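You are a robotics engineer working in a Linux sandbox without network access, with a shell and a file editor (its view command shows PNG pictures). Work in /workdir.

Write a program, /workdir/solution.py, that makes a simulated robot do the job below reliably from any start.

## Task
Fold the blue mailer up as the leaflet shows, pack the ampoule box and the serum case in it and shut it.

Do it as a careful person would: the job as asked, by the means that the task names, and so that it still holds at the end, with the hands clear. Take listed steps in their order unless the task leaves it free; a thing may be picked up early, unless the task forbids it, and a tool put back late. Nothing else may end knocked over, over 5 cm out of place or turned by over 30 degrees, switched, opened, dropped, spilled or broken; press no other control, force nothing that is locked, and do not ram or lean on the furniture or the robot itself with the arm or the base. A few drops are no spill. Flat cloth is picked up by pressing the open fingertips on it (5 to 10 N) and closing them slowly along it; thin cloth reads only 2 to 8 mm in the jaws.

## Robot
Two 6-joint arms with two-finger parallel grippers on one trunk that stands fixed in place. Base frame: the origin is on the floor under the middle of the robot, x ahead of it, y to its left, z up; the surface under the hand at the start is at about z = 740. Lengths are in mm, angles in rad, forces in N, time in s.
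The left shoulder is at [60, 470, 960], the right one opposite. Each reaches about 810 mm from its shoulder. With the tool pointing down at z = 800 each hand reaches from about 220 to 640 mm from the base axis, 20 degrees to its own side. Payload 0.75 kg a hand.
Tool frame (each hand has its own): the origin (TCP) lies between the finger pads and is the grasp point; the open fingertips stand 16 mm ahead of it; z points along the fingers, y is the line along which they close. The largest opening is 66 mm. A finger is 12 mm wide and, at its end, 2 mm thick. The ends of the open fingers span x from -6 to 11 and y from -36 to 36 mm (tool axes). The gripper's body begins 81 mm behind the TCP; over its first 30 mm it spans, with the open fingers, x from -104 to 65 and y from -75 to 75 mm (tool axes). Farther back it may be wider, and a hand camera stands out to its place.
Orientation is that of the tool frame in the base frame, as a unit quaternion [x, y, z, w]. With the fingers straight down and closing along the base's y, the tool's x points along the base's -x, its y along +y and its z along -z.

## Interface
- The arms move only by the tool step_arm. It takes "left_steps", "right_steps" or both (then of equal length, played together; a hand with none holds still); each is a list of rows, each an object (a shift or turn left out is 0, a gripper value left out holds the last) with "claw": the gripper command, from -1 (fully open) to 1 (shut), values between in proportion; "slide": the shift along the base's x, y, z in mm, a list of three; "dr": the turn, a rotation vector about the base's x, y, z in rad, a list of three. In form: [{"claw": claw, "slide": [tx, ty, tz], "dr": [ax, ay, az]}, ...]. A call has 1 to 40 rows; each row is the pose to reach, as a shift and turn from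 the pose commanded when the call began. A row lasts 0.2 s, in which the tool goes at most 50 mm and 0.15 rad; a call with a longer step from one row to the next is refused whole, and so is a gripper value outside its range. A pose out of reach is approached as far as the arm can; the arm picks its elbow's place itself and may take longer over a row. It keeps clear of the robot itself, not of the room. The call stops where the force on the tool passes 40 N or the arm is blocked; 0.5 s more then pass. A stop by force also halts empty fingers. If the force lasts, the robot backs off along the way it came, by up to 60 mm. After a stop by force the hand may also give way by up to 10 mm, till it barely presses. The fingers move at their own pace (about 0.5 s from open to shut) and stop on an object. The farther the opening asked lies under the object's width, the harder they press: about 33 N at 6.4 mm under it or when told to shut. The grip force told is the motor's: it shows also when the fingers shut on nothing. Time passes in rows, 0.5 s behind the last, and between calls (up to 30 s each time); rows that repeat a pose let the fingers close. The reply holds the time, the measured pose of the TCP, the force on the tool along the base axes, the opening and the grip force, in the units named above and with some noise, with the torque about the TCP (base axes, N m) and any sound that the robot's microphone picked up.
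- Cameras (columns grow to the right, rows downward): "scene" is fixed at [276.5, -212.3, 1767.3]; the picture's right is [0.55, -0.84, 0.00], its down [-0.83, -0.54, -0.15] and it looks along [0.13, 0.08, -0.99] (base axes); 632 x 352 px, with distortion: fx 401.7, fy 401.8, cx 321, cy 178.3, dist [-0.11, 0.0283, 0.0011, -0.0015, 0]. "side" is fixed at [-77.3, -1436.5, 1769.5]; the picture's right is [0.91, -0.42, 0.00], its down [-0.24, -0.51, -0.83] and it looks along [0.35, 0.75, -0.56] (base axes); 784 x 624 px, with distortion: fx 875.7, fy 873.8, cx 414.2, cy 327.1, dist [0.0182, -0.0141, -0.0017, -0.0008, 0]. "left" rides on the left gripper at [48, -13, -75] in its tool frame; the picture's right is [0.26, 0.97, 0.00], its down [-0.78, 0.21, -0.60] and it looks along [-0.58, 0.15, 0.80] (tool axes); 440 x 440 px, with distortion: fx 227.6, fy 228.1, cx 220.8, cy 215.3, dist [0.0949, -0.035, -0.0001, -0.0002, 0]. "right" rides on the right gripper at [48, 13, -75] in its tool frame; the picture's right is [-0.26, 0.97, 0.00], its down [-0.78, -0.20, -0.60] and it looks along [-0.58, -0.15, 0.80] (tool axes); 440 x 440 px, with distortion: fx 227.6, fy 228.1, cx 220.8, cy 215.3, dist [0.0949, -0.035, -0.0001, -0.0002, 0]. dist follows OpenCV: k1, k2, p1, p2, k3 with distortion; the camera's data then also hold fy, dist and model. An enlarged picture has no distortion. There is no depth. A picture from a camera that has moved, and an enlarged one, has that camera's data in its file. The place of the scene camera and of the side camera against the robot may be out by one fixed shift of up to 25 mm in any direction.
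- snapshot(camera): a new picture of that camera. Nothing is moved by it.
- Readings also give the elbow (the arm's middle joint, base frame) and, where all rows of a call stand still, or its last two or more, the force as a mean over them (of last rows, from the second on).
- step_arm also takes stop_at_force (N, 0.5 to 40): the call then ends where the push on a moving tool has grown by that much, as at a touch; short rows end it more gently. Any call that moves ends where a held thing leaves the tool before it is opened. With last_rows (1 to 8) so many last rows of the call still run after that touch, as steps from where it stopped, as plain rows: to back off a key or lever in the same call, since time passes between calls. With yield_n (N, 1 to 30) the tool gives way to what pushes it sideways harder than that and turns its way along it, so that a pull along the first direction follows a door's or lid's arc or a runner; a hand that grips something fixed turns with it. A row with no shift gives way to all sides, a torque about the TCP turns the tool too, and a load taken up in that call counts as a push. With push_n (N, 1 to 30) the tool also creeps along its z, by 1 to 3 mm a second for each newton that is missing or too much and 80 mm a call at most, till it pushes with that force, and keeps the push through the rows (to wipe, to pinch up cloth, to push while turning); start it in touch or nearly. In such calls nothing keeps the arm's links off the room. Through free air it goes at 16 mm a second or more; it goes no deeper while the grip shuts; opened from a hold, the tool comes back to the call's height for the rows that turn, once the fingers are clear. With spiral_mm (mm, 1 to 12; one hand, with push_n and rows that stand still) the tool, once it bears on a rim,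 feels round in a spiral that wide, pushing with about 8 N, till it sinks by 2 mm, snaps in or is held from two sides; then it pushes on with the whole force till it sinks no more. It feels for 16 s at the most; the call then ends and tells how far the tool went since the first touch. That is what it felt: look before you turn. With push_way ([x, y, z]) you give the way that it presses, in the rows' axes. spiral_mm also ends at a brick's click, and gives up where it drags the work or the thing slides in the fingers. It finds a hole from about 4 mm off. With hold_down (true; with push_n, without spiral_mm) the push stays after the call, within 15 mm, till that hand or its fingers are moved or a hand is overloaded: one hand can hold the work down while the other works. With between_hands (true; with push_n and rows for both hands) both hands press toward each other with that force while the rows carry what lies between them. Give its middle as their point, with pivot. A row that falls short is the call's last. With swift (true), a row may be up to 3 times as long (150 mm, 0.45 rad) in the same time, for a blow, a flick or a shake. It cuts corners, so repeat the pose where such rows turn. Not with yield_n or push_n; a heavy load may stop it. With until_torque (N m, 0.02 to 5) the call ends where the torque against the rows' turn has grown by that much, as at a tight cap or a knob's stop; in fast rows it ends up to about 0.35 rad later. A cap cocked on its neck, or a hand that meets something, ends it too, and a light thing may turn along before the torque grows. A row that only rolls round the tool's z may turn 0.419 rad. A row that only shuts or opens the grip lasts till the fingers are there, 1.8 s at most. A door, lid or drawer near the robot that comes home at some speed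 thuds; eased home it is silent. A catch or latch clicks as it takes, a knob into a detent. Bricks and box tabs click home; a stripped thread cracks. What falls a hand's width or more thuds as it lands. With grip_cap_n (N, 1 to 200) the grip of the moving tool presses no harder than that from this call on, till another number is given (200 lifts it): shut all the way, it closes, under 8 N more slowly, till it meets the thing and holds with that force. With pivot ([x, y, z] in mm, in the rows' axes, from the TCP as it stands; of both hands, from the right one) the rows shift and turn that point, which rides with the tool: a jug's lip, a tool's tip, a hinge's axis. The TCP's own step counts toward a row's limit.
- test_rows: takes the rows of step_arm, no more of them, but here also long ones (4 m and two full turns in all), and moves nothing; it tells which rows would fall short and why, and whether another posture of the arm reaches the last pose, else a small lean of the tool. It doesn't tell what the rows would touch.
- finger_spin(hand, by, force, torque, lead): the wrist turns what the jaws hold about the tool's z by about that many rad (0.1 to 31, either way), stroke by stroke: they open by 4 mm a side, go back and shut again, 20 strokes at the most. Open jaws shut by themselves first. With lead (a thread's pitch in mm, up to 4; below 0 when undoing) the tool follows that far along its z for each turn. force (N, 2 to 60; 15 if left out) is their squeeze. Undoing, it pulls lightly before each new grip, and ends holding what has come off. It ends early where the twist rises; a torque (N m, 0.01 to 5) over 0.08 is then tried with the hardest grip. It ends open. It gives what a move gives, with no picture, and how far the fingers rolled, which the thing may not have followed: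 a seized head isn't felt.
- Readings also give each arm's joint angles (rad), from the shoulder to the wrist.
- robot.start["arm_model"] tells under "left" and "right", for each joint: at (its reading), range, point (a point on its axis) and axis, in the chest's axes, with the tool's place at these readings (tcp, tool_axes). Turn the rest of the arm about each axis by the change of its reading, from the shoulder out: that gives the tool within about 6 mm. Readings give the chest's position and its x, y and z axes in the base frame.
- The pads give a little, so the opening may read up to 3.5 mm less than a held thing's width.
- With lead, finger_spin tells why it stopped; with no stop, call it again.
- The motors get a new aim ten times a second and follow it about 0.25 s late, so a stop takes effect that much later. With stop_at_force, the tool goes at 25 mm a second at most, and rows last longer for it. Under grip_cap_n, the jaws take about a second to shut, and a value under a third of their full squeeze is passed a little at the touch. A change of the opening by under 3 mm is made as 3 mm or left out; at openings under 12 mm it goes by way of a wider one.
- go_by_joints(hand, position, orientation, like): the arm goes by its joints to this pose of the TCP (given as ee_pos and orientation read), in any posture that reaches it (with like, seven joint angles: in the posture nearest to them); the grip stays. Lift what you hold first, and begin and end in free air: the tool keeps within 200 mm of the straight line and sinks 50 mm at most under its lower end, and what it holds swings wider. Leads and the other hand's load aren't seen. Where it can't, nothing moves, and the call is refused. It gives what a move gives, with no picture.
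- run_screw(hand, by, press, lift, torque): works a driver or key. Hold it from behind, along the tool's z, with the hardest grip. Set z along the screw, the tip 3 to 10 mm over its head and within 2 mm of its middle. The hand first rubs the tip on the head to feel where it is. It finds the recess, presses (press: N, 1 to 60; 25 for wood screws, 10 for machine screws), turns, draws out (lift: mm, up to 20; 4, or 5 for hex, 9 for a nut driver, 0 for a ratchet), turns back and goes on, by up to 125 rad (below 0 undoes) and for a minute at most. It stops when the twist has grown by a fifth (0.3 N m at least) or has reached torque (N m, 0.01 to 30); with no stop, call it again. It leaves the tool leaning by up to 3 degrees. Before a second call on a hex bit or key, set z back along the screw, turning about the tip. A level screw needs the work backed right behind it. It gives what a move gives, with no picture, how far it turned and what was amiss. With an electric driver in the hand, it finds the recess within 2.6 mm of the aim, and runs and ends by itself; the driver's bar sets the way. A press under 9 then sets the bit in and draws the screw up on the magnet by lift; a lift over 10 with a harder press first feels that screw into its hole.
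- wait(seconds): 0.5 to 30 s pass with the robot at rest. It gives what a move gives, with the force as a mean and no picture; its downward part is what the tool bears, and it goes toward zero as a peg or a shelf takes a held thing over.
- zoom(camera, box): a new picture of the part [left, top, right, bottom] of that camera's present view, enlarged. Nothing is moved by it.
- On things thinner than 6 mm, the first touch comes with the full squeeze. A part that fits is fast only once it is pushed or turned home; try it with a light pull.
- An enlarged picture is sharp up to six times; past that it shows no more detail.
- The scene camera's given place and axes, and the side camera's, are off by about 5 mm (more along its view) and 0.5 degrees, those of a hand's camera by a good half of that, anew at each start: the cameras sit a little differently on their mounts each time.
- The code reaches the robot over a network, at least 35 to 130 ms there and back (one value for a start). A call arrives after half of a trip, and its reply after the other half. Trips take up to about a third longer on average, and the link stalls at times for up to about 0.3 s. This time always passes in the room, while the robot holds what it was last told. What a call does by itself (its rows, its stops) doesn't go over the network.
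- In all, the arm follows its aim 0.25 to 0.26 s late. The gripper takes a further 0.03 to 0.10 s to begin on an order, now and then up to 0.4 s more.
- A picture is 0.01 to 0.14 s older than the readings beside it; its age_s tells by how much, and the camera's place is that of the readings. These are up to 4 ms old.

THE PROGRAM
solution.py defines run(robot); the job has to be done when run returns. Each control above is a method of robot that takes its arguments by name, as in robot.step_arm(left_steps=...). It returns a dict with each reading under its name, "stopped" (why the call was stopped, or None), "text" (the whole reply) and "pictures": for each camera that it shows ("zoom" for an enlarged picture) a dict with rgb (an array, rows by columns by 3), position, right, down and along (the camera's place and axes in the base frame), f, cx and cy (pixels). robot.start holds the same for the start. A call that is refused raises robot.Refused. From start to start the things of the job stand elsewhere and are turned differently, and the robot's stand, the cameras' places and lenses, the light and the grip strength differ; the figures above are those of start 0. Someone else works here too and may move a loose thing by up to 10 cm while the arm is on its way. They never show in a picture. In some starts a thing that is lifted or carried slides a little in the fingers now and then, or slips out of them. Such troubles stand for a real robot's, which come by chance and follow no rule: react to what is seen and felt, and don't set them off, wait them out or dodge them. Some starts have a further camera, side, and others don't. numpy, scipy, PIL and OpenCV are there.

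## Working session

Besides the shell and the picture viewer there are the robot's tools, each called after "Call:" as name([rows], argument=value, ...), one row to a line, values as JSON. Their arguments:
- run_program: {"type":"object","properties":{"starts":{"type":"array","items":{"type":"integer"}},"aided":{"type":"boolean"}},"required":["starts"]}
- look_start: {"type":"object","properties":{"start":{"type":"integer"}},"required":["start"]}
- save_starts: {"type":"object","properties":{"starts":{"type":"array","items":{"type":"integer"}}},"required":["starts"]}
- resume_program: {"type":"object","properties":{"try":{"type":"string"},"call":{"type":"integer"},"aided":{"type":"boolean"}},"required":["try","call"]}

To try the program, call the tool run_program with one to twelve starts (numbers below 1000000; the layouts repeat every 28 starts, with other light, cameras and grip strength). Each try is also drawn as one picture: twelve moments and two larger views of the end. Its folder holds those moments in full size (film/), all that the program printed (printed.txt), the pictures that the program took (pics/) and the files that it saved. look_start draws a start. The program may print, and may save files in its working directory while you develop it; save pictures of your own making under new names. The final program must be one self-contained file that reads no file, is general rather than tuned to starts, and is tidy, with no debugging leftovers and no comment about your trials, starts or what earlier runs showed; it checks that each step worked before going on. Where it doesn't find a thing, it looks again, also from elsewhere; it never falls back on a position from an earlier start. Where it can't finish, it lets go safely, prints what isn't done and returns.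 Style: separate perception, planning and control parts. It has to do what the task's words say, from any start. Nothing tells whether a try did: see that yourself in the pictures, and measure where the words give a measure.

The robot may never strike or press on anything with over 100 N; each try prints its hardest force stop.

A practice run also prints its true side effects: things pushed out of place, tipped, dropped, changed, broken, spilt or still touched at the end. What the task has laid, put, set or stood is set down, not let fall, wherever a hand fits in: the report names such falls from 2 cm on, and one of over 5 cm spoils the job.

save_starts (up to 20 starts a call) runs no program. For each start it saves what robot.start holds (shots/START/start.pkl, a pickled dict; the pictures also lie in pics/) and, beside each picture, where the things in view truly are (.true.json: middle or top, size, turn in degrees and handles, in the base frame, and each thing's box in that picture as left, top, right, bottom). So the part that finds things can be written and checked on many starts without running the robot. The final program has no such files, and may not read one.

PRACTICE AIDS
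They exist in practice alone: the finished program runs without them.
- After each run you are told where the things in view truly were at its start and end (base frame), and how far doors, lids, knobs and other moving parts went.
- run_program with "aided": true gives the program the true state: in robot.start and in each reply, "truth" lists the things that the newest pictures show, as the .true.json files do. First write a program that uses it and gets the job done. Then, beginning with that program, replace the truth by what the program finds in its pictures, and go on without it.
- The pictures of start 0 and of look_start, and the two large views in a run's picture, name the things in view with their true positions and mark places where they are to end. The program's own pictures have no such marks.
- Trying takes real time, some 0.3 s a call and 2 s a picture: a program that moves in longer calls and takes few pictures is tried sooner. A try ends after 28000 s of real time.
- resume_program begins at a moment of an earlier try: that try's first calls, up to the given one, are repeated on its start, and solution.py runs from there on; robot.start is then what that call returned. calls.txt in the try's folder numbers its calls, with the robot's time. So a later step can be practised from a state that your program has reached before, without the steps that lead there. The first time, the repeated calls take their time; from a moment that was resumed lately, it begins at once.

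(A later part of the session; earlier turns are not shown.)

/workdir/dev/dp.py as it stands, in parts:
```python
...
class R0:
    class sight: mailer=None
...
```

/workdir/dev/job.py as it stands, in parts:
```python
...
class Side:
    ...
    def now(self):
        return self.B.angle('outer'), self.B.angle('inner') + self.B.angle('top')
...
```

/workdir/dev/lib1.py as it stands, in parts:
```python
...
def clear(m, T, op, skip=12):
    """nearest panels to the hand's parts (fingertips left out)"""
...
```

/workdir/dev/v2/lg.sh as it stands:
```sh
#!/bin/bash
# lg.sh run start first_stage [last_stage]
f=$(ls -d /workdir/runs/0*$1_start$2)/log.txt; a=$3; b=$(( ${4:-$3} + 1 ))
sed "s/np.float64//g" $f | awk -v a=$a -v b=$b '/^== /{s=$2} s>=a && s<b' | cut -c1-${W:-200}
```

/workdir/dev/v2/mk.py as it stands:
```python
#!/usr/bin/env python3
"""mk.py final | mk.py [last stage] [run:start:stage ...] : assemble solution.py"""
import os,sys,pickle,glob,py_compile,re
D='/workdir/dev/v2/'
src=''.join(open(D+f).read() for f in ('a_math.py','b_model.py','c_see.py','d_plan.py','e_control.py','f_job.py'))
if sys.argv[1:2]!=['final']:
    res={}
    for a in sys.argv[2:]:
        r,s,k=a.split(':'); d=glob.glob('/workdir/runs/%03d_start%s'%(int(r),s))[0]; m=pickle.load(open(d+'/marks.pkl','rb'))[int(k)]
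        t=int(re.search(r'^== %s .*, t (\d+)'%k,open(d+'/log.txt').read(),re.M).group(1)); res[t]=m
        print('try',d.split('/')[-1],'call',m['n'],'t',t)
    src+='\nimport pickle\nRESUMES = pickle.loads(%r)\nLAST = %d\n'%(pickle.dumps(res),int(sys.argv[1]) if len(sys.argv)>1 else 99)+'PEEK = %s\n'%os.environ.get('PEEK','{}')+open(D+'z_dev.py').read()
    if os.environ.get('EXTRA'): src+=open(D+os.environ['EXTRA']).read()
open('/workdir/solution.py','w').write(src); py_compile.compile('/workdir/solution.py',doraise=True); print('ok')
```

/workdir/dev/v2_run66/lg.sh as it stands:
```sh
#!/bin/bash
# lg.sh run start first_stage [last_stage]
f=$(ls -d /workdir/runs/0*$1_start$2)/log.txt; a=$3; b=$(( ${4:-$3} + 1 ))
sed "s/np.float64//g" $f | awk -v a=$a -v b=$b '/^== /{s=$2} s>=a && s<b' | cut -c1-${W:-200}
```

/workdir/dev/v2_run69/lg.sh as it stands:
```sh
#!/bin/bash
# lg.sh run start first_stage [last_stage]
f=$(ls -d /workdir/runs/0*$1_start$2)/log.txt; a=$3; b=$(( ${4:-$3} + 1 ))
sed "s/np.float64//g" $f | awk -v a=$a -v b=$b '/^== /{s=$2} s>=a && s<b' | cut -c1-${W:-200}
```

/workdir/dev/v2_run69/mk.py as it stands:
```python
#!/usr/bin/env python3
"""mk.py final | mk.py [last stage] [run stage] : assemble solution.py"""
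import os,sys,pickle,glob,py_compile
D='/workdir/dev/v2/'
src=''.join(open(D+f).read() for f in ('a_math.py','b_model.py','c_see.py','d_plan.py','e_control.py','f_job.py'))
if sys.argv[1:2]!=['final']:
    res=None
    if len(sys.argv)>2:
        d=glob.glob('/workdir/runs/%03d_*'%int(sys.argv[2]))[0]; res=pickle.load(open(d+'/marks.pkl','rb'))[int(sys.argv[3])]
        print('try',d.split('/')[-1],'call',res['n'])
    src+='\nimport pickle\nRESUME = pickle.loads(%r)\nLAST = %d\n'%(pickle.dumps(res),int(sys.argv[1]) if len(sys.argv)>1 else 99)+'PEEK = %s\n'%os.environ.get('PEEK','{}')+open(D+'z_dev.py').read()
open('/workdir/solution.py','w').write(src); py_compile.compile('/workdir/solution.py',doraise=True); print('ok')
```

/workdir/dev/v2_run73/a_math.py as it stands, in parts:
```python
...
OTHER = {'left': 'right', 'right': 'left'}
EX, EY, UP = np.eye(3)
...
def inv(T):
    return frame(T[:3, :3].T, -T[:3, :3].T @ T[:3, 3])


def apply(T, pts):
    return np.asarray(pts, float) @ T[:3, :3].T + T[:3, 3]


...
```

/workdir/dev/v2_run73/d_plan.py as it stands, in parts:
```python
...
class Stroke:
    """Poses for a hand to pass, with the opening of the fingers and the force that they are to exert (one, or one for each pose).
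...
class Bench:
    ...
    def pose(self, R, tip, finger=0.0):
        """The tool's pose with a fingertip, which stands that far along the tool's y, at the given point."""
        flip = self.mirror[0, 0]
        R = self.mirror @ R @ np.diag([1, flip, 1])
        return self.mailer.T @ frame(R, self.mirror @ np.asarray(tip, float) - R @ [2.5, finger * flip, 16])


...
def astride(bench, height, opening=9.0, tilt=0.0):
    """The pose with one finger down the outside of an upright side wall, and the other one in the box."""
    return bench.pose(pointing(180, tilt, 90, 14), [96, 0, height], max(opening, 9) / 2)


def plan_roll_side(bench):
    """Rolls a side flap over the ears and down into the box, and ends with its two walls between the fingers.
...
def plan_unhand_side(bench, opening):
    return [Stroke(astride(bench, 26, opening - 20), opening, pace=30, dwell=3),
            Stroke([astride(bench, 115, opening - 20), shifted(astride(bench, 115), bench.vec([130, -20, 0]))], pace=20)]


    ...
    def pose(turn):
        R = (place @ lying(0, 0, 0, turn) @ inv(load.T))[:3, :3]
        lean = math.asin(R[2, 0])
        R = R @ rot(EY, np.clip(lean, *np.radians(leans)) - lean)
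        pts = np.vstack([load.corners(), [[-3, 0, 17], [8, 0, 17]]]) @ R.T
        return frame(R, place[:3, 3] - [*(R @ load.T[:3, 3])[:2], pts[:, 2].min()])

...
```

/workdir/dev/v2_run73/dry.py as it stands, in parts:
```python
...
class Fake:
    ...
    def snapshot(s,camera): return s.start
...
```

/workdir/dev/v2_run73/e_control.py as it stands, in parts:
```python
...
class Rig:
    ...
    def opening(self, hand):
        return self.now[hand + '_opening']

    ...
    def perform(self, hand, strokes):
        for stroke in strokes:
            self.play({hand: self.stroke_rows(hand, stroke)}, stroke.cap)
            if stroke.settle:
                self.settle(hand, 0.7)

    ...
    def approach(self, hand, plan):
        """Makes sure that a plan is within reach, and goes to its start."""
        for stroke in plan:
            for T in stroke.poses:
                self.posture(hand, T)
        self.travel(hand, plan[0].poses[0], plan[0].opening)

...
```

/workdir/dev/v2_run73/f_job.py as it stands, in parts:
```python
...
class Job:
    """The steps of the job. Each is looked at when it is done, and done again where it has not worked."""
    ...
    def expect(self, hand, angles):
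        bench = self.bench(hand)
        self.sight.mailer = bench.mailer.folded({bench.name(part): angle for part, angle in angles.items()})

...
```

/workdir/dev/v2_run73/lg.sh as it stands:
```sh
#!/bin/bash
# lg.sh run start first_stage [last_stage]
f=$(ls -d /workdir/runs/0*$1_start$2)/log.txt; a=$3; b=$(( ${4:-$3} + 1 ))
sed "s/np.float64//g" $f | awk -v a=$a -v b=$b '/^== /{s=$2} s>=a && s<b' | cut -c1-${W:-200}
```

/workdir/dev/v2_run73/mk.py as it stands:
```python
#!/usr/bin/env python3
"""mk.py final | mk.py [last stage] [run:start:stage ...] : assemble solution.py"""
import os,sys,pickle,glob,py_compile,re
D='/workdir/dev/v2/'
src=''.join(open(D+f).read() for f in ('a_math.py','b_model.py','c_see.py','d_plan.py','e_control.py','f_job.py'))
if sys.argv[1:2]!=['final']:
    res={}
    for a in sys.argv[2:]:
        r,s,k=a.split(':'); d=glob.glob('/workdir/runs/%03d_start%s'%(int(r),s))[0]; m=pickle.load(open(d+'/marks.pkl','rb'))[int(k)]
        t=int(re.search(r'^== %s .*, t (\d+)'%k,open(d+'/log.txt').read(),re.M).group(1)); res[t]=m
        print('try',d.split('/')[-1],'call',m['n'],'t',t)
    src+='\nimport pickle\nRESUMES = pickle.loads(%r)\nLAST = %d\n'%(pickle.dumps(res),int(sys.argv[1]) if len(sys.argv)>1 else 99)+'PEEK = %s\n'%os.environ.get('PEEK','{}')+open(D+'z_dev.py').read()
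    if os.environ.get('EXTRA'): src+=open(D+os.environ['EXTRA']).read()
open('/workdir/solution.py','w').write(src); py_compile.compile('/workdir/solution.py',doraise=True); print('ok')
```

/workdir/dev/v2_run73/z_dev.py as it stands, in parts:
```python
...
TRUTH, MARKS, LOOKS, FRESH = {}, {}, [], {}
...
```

```bash
cd /workdir/dev/v2; grep -E "^[0-9]+ l .*(roll|seat)" /workdir/runs/073_start39/strokes.txt | cut -c1-120 | head -13; echo; grep -E "^9[0-9]+ l .*(roll|seat|act)" /workdir/runs/073_start41/strokes.txt | cut -c1-120 | tail -n 18; for s in 28 29 30 31 32 33 34 35 38 39 40 41; do echo -n "$s: "; W=100 ./lg.sh 73 $s 7 8 | grep -E "rolls|heard|seat|STOP|cinch|trims|reach|^==" | sed -E 's/^ +[0-9]+ > (left|right) //; s/ +call [0-9]+ heard: /H:/; s/click/c/g; s/STOPPED.*/STOP/; s/ from.*//; s/==.*/|/; s/.*reach.*/REACH/' | tr '\n' ' ' | tr -s ' ' | cut -c1-330; echo; done
```

```text
509 l roll/work 0 tcp [-190.1   -8.8  100.5] off [-0.9 -1.1 -1.1] F [-6.9 -5.6  1.5] op 66.1 other 22
510 l roll/work 1 tcp [-88.6  -4.2  50.1] off [0.4 2.1 3.1] F [-8.3 -5.5  3.1] op 66.1 other 25
511 l roll/work 2 tcp [-89.5  -4.   40.9] off [1.4 3.2 8.4] F [9.2 4.  3.5] op 8.7 other 24
512 l act/roll 0 tcp [-90.2  -3.9  41.3] off [ 5.6  6.5 17.9] F [9.2 7.  8.1] op 8.1 other 25
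513 l act/roll 1 tcp [-90.6  -3.4  41.8] off [10.9 10.4 28.6] F [ 9.8  5.9 13.7] op 8.4 other 24
514 l act/roll 2 tcp [-90.8  -3.7  41.5] off [17.5 14.7 41.3] F [ 7.9  5.1 33.8] op 8.7 other 22
515 l act/roll 3 tcp [-90.6  -4.9  44.1] off [ 3.4  3.  12.4] F [-8.4 -4.6 -3.4] op 8.4 other 27
516 l act/roll 0 tcp [-90.3  -4.4  42.5] off [0.7 1.9 1.6] F [-6.8 -4.6  1.7] op 30.7 other 23
517 l act/roll 1 tcp [-220.4  -25.   131.6] off [1.1 1.3 1.6] F [ 6.9  6.5 -1.5] op 30.4 other 24
522 l roll/work 0 tcp [-119.1   -4.8   89.7] off [ 1.  -0.7 -2.2] F [2.5 2.  2.8] op 55.4 other 23
523 l roll/work 1 tcp [-73.1  -5.5  72.9] off [-2.2  1.9 -0.8] F [-10.5  -5.7   1.1] op 55.7 other 23
524 l roll/work 2 tcp [-88.4  -5.6  36.4] off [2.6 1.6 3.9] F [10.1  4.7 -1.1] op 9.0 other 24
525 l act/roll 0 tcp [-89.3  -5.3  36.1] off [ 6.5  5.2 12.7] F [12.3  6.8  3.8] op 8.1 other 25

938 l roll/work 0 tcp [-190.    -7.2  100.5] off [-0.4  0.4 -1.2] F [-6.1 -5.2  2.5] op 66.0 other 22
939 l roll/work 1 tcp [-87.2  -6.1  49.1] off [1.8 0.2 2.1] F [-9.  -5.3  3.9] op 66.0 other 23
940 l roll/work 2 tcp [-88.1  -5.8  41. ] off [2.8 1.4 8.6] F [7.6 3.2 6. ] op 8.8 other 25
941 l act/roll 0 tcp [-88.4  -6.1  41. ] off [ 7.4  4.5 18.1] F [8.8 5.6 8.4] op 8.2 other 25
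942 l act/roll 1 tcp [-89.5  -6.   40.2] off [11.9  8.1 27.9] F [ 8.8  3.9 14. ] op 8.3 other 23
943 l act/roll 2 tcp [-90.   -5.9  40.3] off [18.3 12.9 41.5] F [11.2  5.5 30.3] op 8.7 other 23
944 l act/roll 3 tcp [-90.1  -7.3  45.1] off [ 3.9  0.7 13.6] F [-9.  -5.4 -2.2] op 8.5 other 27
945 l act/roll 0 tcp [-90.8  -6.6  39.6] off [ 0.2 -0.3 -1.3] F [-10.   -5.8   1.9] op 30.4 other 23
946 l act/roll 1 tcp [-220.   -26.8  131.9] off [ 1.5 -0.5  2. ] F [ 8.   5.5 -1.6] op 30.4 other 23
951 l act/work 0 tcp [-86.   -6.9 100.3] off [ 0.5 -0.6 -2.7] F [-10.3  -6.3   0.1] op 0.0 other 23
952 l act/work 1 tcp [-85.7  -6.5  89.3] off [ 0.8 -0.2 -1.7] F [ 0.3 -0.4  3.2] op 0.0 other 23
953 l act/work 2 tcp [-85.2  -7.1  81.7] off [13.5 10.4 34.2] F [ 9.5  8.  24.7] op 0.0 other 22
954 l act/work 3 tcp [-200.4  -26.4  126.5] off [-0.4 -0.1  1.6] F [ 8.2  5.7 -2.4] op 0.0 other 23
959 l act/work 0 tcp [-87.8 -31.9 101.7] off [-1.3 -1.6 -1.2] F [-10.9  -5.9   0.2] op 0.0 other 23
960 l act/work 1 tcp [-86.  -30.1  90.1] off [ 0.5  0.2 -0.8] F [1.6 1.3 2.5] op 0.0 other 23
961 l act/work 2 tcp [-85.9 -29.7  82.2] off [15.5 13.3 38.6] F [12.5 10.4 32.8] op 0.0 other 22
962 l act/work 3 tcp [-197.1  -23.8  125.1] off [2.9 2.5 0.2] F [ 7.7  5.4 -2.7] op 0.0 other 23
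971 l act/work 0 tcp [-199.4  -25.2  125.2] off [0.6 1.1 0.3] F [ 8.   5.8 -1.9] op 0.0 other 23
28: | cinch rolls H:c, c seat (0,) | rolls H:c, c seat (0,) 

29: | cinch trims trims rolls H:c, c seat (0,) | rolls H:c, c seat (0,) 

30: | cinch trims rolls H:c, c seat (0,) | rolls H:c, c seat (0,) 

31: | cinch rolls H:c, c seat (0,) | rolls H:c, c seat (0,) 

32: | cinch trims rolls H:c, c seat (0,) | rolls H:c, c seat (0,) 

33: | cinch trims rolls H:c, c seat (0,) | rolls H:c, c seat (0,) 

34: | cinch trims rolls STOP H:c, c cinch STOP cinch STOP cinch STOP cinch STOP cinch seat (0,) | rolls H:c, c seat (0,) 

35: | cinch trims rolls H:c, c seat (0,) | rolls H:c, c seat (0,) 

38: | cinch rolls H:c, c seat (0,) | rolls H:c, c seat (0,) 

39: | cinch trims rolls seat (0,) H:c, c | rolls rolls rolls rolls rolls rolls rolls rolls rolls rolls rolls rolls rolls rolls rolls rolls rolls rolls STOP rolls rolls 

40: | cinch trims rolls H:c, c seat (0,) | rolls seat (0,) H:c, c 

41: | cinch trims rolls STOP H:c, c cinch STOP cinch STOP cinch STOP cinch STOP cinch STOP cinch cinch STOP cinch STOP cinch STOP cinch STOP cinch STOP cinch seat (0,) | STOP rolls seat (0,) seat (1,) seat (2,) 
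```

```bash
cd /workdir/dev/v2; cat > x_latch.py <<'EOF'

def state(job, hand, tag):
    rig = job.rig; FRESH.clear()
    for cam in (OTHER[hand], 'side', hand, 'scene'):
        if all(hand + ' ' + k in FRESH for k in ('outer', 'top', 'inner')): break
        with contextlib.suppress(Exception): rig.robot.snapshot(camera=cam)
    a = [FRESH.get(hand + ' ' + k, {}).get('now', np.nan) for k in ('outer', 'top', 'inner', 'front ear', 'back ear')]
    c = np.radians(np.cumsum(a[:3])); M = job.sight.mailer.T
    print('   %-10s' % tag, a, 'tab X %.1f Z %.1f' % (93.2 + np.cos(c) @ [61.2, 6.7, 63.7], 1.5 + np.sin(c) @ [61.2, 6.7, 63.7]), 'tcp', apply(inv(M), rig.pose(hand)[:3, 3]), 'F', M[:3, :3].T @ rig.now[hand + '_wrist_force'], 'op', rig.opening(hand), rig.now[hand + '_finger_force'])
VARIANTS = [(200, (8, 14, 22)), (12, (6, 12, 18, 22)), (6, (4, 8, 12, 16)), (20, (8, 14, 22))]
def _roll(self, hand):
    rig, bench = self.rig, self.bench(hand)
    if not VARIANTS: raise KeyboardInterrupt
    cap, forces = VARIANTS.pop(0); print('variant', cap); rig.clicks = self.seatings = 0
    plan = plan_roll_side(bench); plan[-1].cap = cap; plan[-1].dwell = 4
    rig.approach(hand, plan); rig.perform(hand, plan[1:]); state(self, hand, 'squeezed')
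    for f in forces:
        rig.perform(hand, [Stroke(astride(bench, 21 - f / 5, tilt=-2), push=-UP * f, dwell=2, cap=cap)]); state(self, hand, 'press %d' % f)
    rig.perform(hand, [Stroke(astride(bench, 18, tilt=-2), push=-UP * 3, dwell=2, cap=cap)]); state(self, hand, 'eased')
    plan = plan_unhand_side(bench, 30); rig.perform(hand, plan[:1]); state(self, hand, 'opened'); rig.perform(hand, plan[1:]); state(self, hand, 'off')
    self.expect(hand, {'outer': 48, 'top': 60, 'inner': 50})
Job.roll = _roll
EOF
EXTRA=x_latch.py ./mk.py 8 73:39:8; W=170 ./lg.sh 73 29 12 | sed -E 's/ v[0-9] sh .* at / at /' | cut -c1-120; W=170 ./lg.sh 73 32 12 | sed -E 's/ v[0-9] sh .* at / at /' | cut -c1-150
```

```text
try 073_start39 call 484 t 1076
ok
== 12 shutting the lid (call 663, t 1430)
 666 > left holds wall top, aslant
 673 look r at 380 -43 -89 err 3.5 8.9 0.7 TILT 1 lid=-1/-1 tuck=52/53
 689 look r at 380 -51 -90 err 2.7 3.1 -0.0 lid=82/91 tuck=91/88
 689 > right press_lid 
 699 look r at 380 -51 -90 err 2.7 3.1 -0.0 lid=83/91 tuck=91/88
 699 > right press_lid 
 709 look r at 380 -51 -90 err 2.5 3.2 -0.0 lid=82/91 tuck=91/88
 709 > right press_lid 
 719 look r at 379 -50 -90 err 2.5 3.6 -0.0 lid=83/91 tuck=91/88
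 719 > right press_lid 
 729 look r at 380 -51 -90 err 2.6 3.3 -0.0 lid=83/91 tuck=91/88
 729 > right press_lid 
 739 look r at 380 -51 -90 err 2.7 3.4 -0.1 lid=82/91 tuck=91/88
Stopped while shutting the lid: it did not come out right.
Not done: shutting the lid.
 739 WITHDRAW it did not come out right
end call 742 t 1656 cpu 141
== 12 shutting the lid (call 618, t 1360)
 621 > left holds wall top
 625 > right holds wall top
 636 look r at 384 -62 -92 err 0.7 3.4 0.3
 636 > left holds wall top, aslant
 643 look r at 381 -62 -92 err -1.7 3.2 0.4 lid=-2/-1 tuck=53/54
 660 look r at 398 -59 -89 err 0.5 2.5 0.8 lid=49/51 tuck=66/63
 661 > left holds wall top
 665 > right holds wall top
   STOPPED call 668 stopped in row 5 (right hand): the force on the tool passed its limit at 40 N (the readings are from after the [-2.6, 3.3, 1.4] [-
 668 WITHDRAW stopped in row 5 (right hand): the force on the tool passed its limit at 40 N (the reading
 679 look r at 414 -69 -92 err -0.6 3.0 0.6 *tuck=64/52
 680 > left holds wall top
 684 > right holds wall top
 695 look r at 391 -60 -88 err -0.8 3.0 1.1 *tuck=64/52
 696 > left holds wall top
 700 > right holds wall top
 711 look r at 389 -61 -89 err -0.6 3.5 0.5 *tuck=62/52
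 712 > left holds wall top
 716 > right holds wall top
 727 look r at 392 -62 -90 err -0.8 3.4 1.1 *tuck=60/52
 728 > left holds wall top
 732 > right holds wall top
 743 look r at 394 -63 -91 err -0.5 3.5 1.3 *tuck=60/52
 743 > left holds wall top, aslant
 750 look r at 396 -62 -91 err 0.5 3.9 1.2 TILT 1 lid=46/49 tuck=52/52 *RW=115/93
 770 look r at 398 -62 -90 err 0.4 2.9 0.8 lid=86/92 tuck=120/88
The mailer is folded, packed and shut.
 770 WITHDRAW stopped in row 5 (right hand): the force on the tool passed its limit at 40 N (the reading
end call 773 t 1717 cpu 171
```

Call:
resume_program(try="073_start39", call=484, aided=true)

```text
start 39: the program ran to its end; ended at 1214 s after 60 calls; force stops 1, the hardest at 40 N; side effects: none; picture: runs/074_start39/film.png
truly, at the start (base frame, mm): blue mailer middle [295.0, -108.0, 741.0], turned -109.0 degrees; ampoule box middle [254.0, 234.0, 749.0], turned 105.0 degrees; blue mailer inside top [299.0, -109.0, 743.0], turned -109.0 degrees; serum case middle [324.0, -427.0, 749.0], turned 139.0 degrees; blue mailer left front ear middle [251.0, 31.0, 741.0], turned to -0.0 degrees (shut 90.0, open 0.0); blue mailer left outer wall middle [337.0, 9.0, 741.0], turned to -0.0 degrees (shut 90.0, open 0.0); blue mailer left wall top middle [348.0, 41.0, 741.0], turned to 0.0 degrees (shut 90.0, open 0.0); blue mailer left inner wall middle [359.0, 72.0, 741.0], turned to 0.0 degrees (shut 90.0, open 0.0); blue mailer front wall middle [211.0, -78.0, 741.0], turned to 0.0 degrees (shut 90.0, open 0.0); blue mailer left back ear middle [417.0, -28.0, 741.0], turned to 0.0 degrees (shut 90.0, open 0.0); blue mailer back wall middle [380.0, -138.0, 741.0], turned to -0.0 degrees (shut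 90.0, open 0.0); blue mailer right front ear middle [174.0, -188.0, 741.0], turned to -0.0 degrees (shut 90.0, open 0.0); blue mailer left lid wing middle [498.0, -69.0, 741.0], turned to 0.0 degrees (shut 90.0, open 0.0); blue mailer right outer wall middle [254.0, -225.0, 741.0], turned to -0.0 degrees (shut 90.0, open 0.0); blue mailer lid middle [463.0, -167.0, 741.0], turned to -0.0 degrees (shut 90.0, open 0.0); blue mailer right back ear middle [340.0, -247.0, 741.0], turned to 0.0 degrees (shut 90.0, open 0.0)
truly, at the end (base frame, mm): blue mailer middle [376.0, -56.0, 741.0], turned -92.0 degrees; ampoule box middle [551.0, 244.0, 749.0], turned 45.0 degrees; blue mailer inside top [380.0, -56.0, 743.0], turned -92.0 degrees; serum case middle [324.0, -427.0, 749.0], turned 139.0 degrees; scrap tray middle [310.0, 460.0, 755.0], turned -90.0 degrees; element middle [260.0, 605.0, 762.0], turned -90.0 degrees; clogged element middle [410.0, 610.0, 762.0], turned -90.0 degrees; blue mailer right lid wing middle [434.0, -163.0, 861.0], turned to -2.3 degrees (shut 90.0, open 0.0); blue mailer right wall top middle [373.0, -146.0, 802.0], turned to 93.6 degrees (shut 90.0, open 0.0); blue mailer right outer wall middle [373.0, -150.0, 772.0], turned to 89.6 degrees (shut 90.0, open 0.0); blue mailer right front ear middle [340.0, -145.0, 771.0], turned to 89.5 degrees (shut 90.0, open 0.0); blue mailer right inner wall middle [373.0, -143.0, 772.0], turned to 85.8 degrees (shut 90.0, open 0.0); blue mailer right back ear middle [406.0, -147.0, 771.0], turned to 89.5 degrees (shut 90.0, open 0.0); blue mailer tuck flap middle [438.0, -58.0, 944.0], turned to 0.1 degrees (shut 90.0, open 0.0); blue mailer lid middle [437.0, -58.0, 860.0], turned to -0.4 degrees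 (shut 90.0, open 0.0); blue mailer left lid wing middle [440.0, 46.0, 861.0], turned to 0.1 degrees (shut 90.0, open 0.0)
truly, parts that move: blue mailer left front ear turns from 90 (shut) to 0 (open) degrees: -0 at the start, -0.4 to 149.7 on the way, 89.5 at the end; blue mailer left outer wall turns from 90 (shut) to 0 (open) degrees: -0 at the start, -2.3 to 90.4 on the way, 89.5 at the end; blue mailer left wall top turns from 90 (shut) to 0 (open) degrees: 0 at the start, -0.4 to 99.5 on the way, 88.9 at the end; blue mailer left inner wall turns from 90 (shut) to 0 (open) degrees: 0 at the start, 0 to 110.3 on the way, 90.5 at the end; blue mailer front wall turns from 90 (shut) to 0 (open) degrees: 0 at the start, 0 to 131.2 on the way, 89.3 at the end; blue mailer left back ear turns from 90 (shut) to 0 (open) degrees: 0 at the start, -0.7 to 150 on the way, 89.5 at the end; blue mailer back wall turns from 90 (shut) to 0 (open) degrees: -0 at the start, -0 to 89.3 on the way, 89.3 at the end; blue mailer right front ear turns from 90 (shut) to 0 (open) degrees: -0 at the start, -0 to 142.6 on the way, 89.5 at the end
 539 look l v2 sh 0.93 0.93~0.6 0.90~0.3 0.94~0.4 0.86~0.9 at 379 -56 -92 err 3.1 0.3 0.4 front=89/89 back=89/89 *LFE=82/90 LW=-1/0 LO=89/90 LI=180/? *RFE=55/90 *RO=95/90
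The mailer is folded, packed and shut.
 539 WITHDRAW it did not come out right
end call 544 t 1214 cpu 18
```

```bash
cd /workdir/runs/074_start39; cut -c1-170 log.txt | sed -E 's/ v[0-9] sh .* at / at /' | tail -n +7
```

```text
variant 200
   squeezed   [90.3, 71.0, 109.1, 89.9, 89.9] tab X 87.0 Z 1.1 tcp [-88.9  -5.2  42.1] F [ 0.8 -1.  -0.5] op 8.7 33.0
   press 8    [90.0, 69.8, 110.3, 89.6, 89.6] tab X 87.0 Z 1.3 tcp [-90.   -5.3  41.4] F [8.8 4.7 9. ] op 8.4 32.6
   press 14   [90.2, 69.8, 110.3, 89.7, 89.7] tab X 87.0 Z 1.3 tcp [-90.3  -5.   41.4] F [-7.2 -5.6 24.1] op 8.1 32.7
   press 22   [90.0, 76.5, 103.8, 89.6, 89.6] tab X 87.0 Z 0.6 tcp [-89.4  -5.   41.1] F [-5.8 -3.5 29.9] op 8.4 33.0
   eased      [90.3, 76.2, 104.1, 89.8, 89.8] tab X 87.0 Z 0.6 tcp [-89.2  -5.1  41.8] F [-12.5 -10.    0.2] op 8.4 32.3
   opened     [89.7, 76.3, 102.9, 89.5, 89.5] tab X 85.8 Z 0.6 tcp [-92.7  -7.   36.9] F [10.7  6.9 -3.3] op 30.2 0.1
   off        [89.7, 76.7, nan, 89.5, nan] tab X nan Z nan tcp [-220.5  -25.6  131.4] F [ 7.4  5.5 -2.4] op 30.2 0.1
 531 look l at 379 -56 -92 err 2.1 0.3 0.3 front=87/88 back=87/87 *LFE=82/90 LW=0/0 LO=89/90 LI=180/? *RFE=55/90
 531 > left seat (0,)
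   call 535 heard: click, click
 539 look l at 379 -56 -92 err 3.1 0.3 0.4 front=89/89 back=89/89 *LFE=82/90 LW=-1/0 LO=89/90 LI=180/? *RFE=55/90 *RO=95/90
The mailer is folded, packed and shut.
 539 WITHDRAW it did not come out right
end call 544 t 1214 cpu 18
```

```bash
cd /workdir/dev/v2; wc -l *.py
```

```text
   184 a_math.py
   172 b_model.py
   444 c_see.py
    11 crop.py
   600 d_plan.py
    75 dry.py
   152 e_control.py
   499 f_job.py
    14 mk.py
    20 show.py
     4 sub.py
    34 t_cal.py
    39 t_cal2.py
    33 t_cal3.py
    28 t_cal4.py
    19 t_follow.py
    46 t_mc.py
     8 t_reach.py
    16 t_roll.py
    17 t_see.py
    15 t_slid.py
    10 t_van.py
    13 t_wing.py
    11 x_cinch.py
    22 x_latch.py
   154 z_dev.py
  2640 total
```

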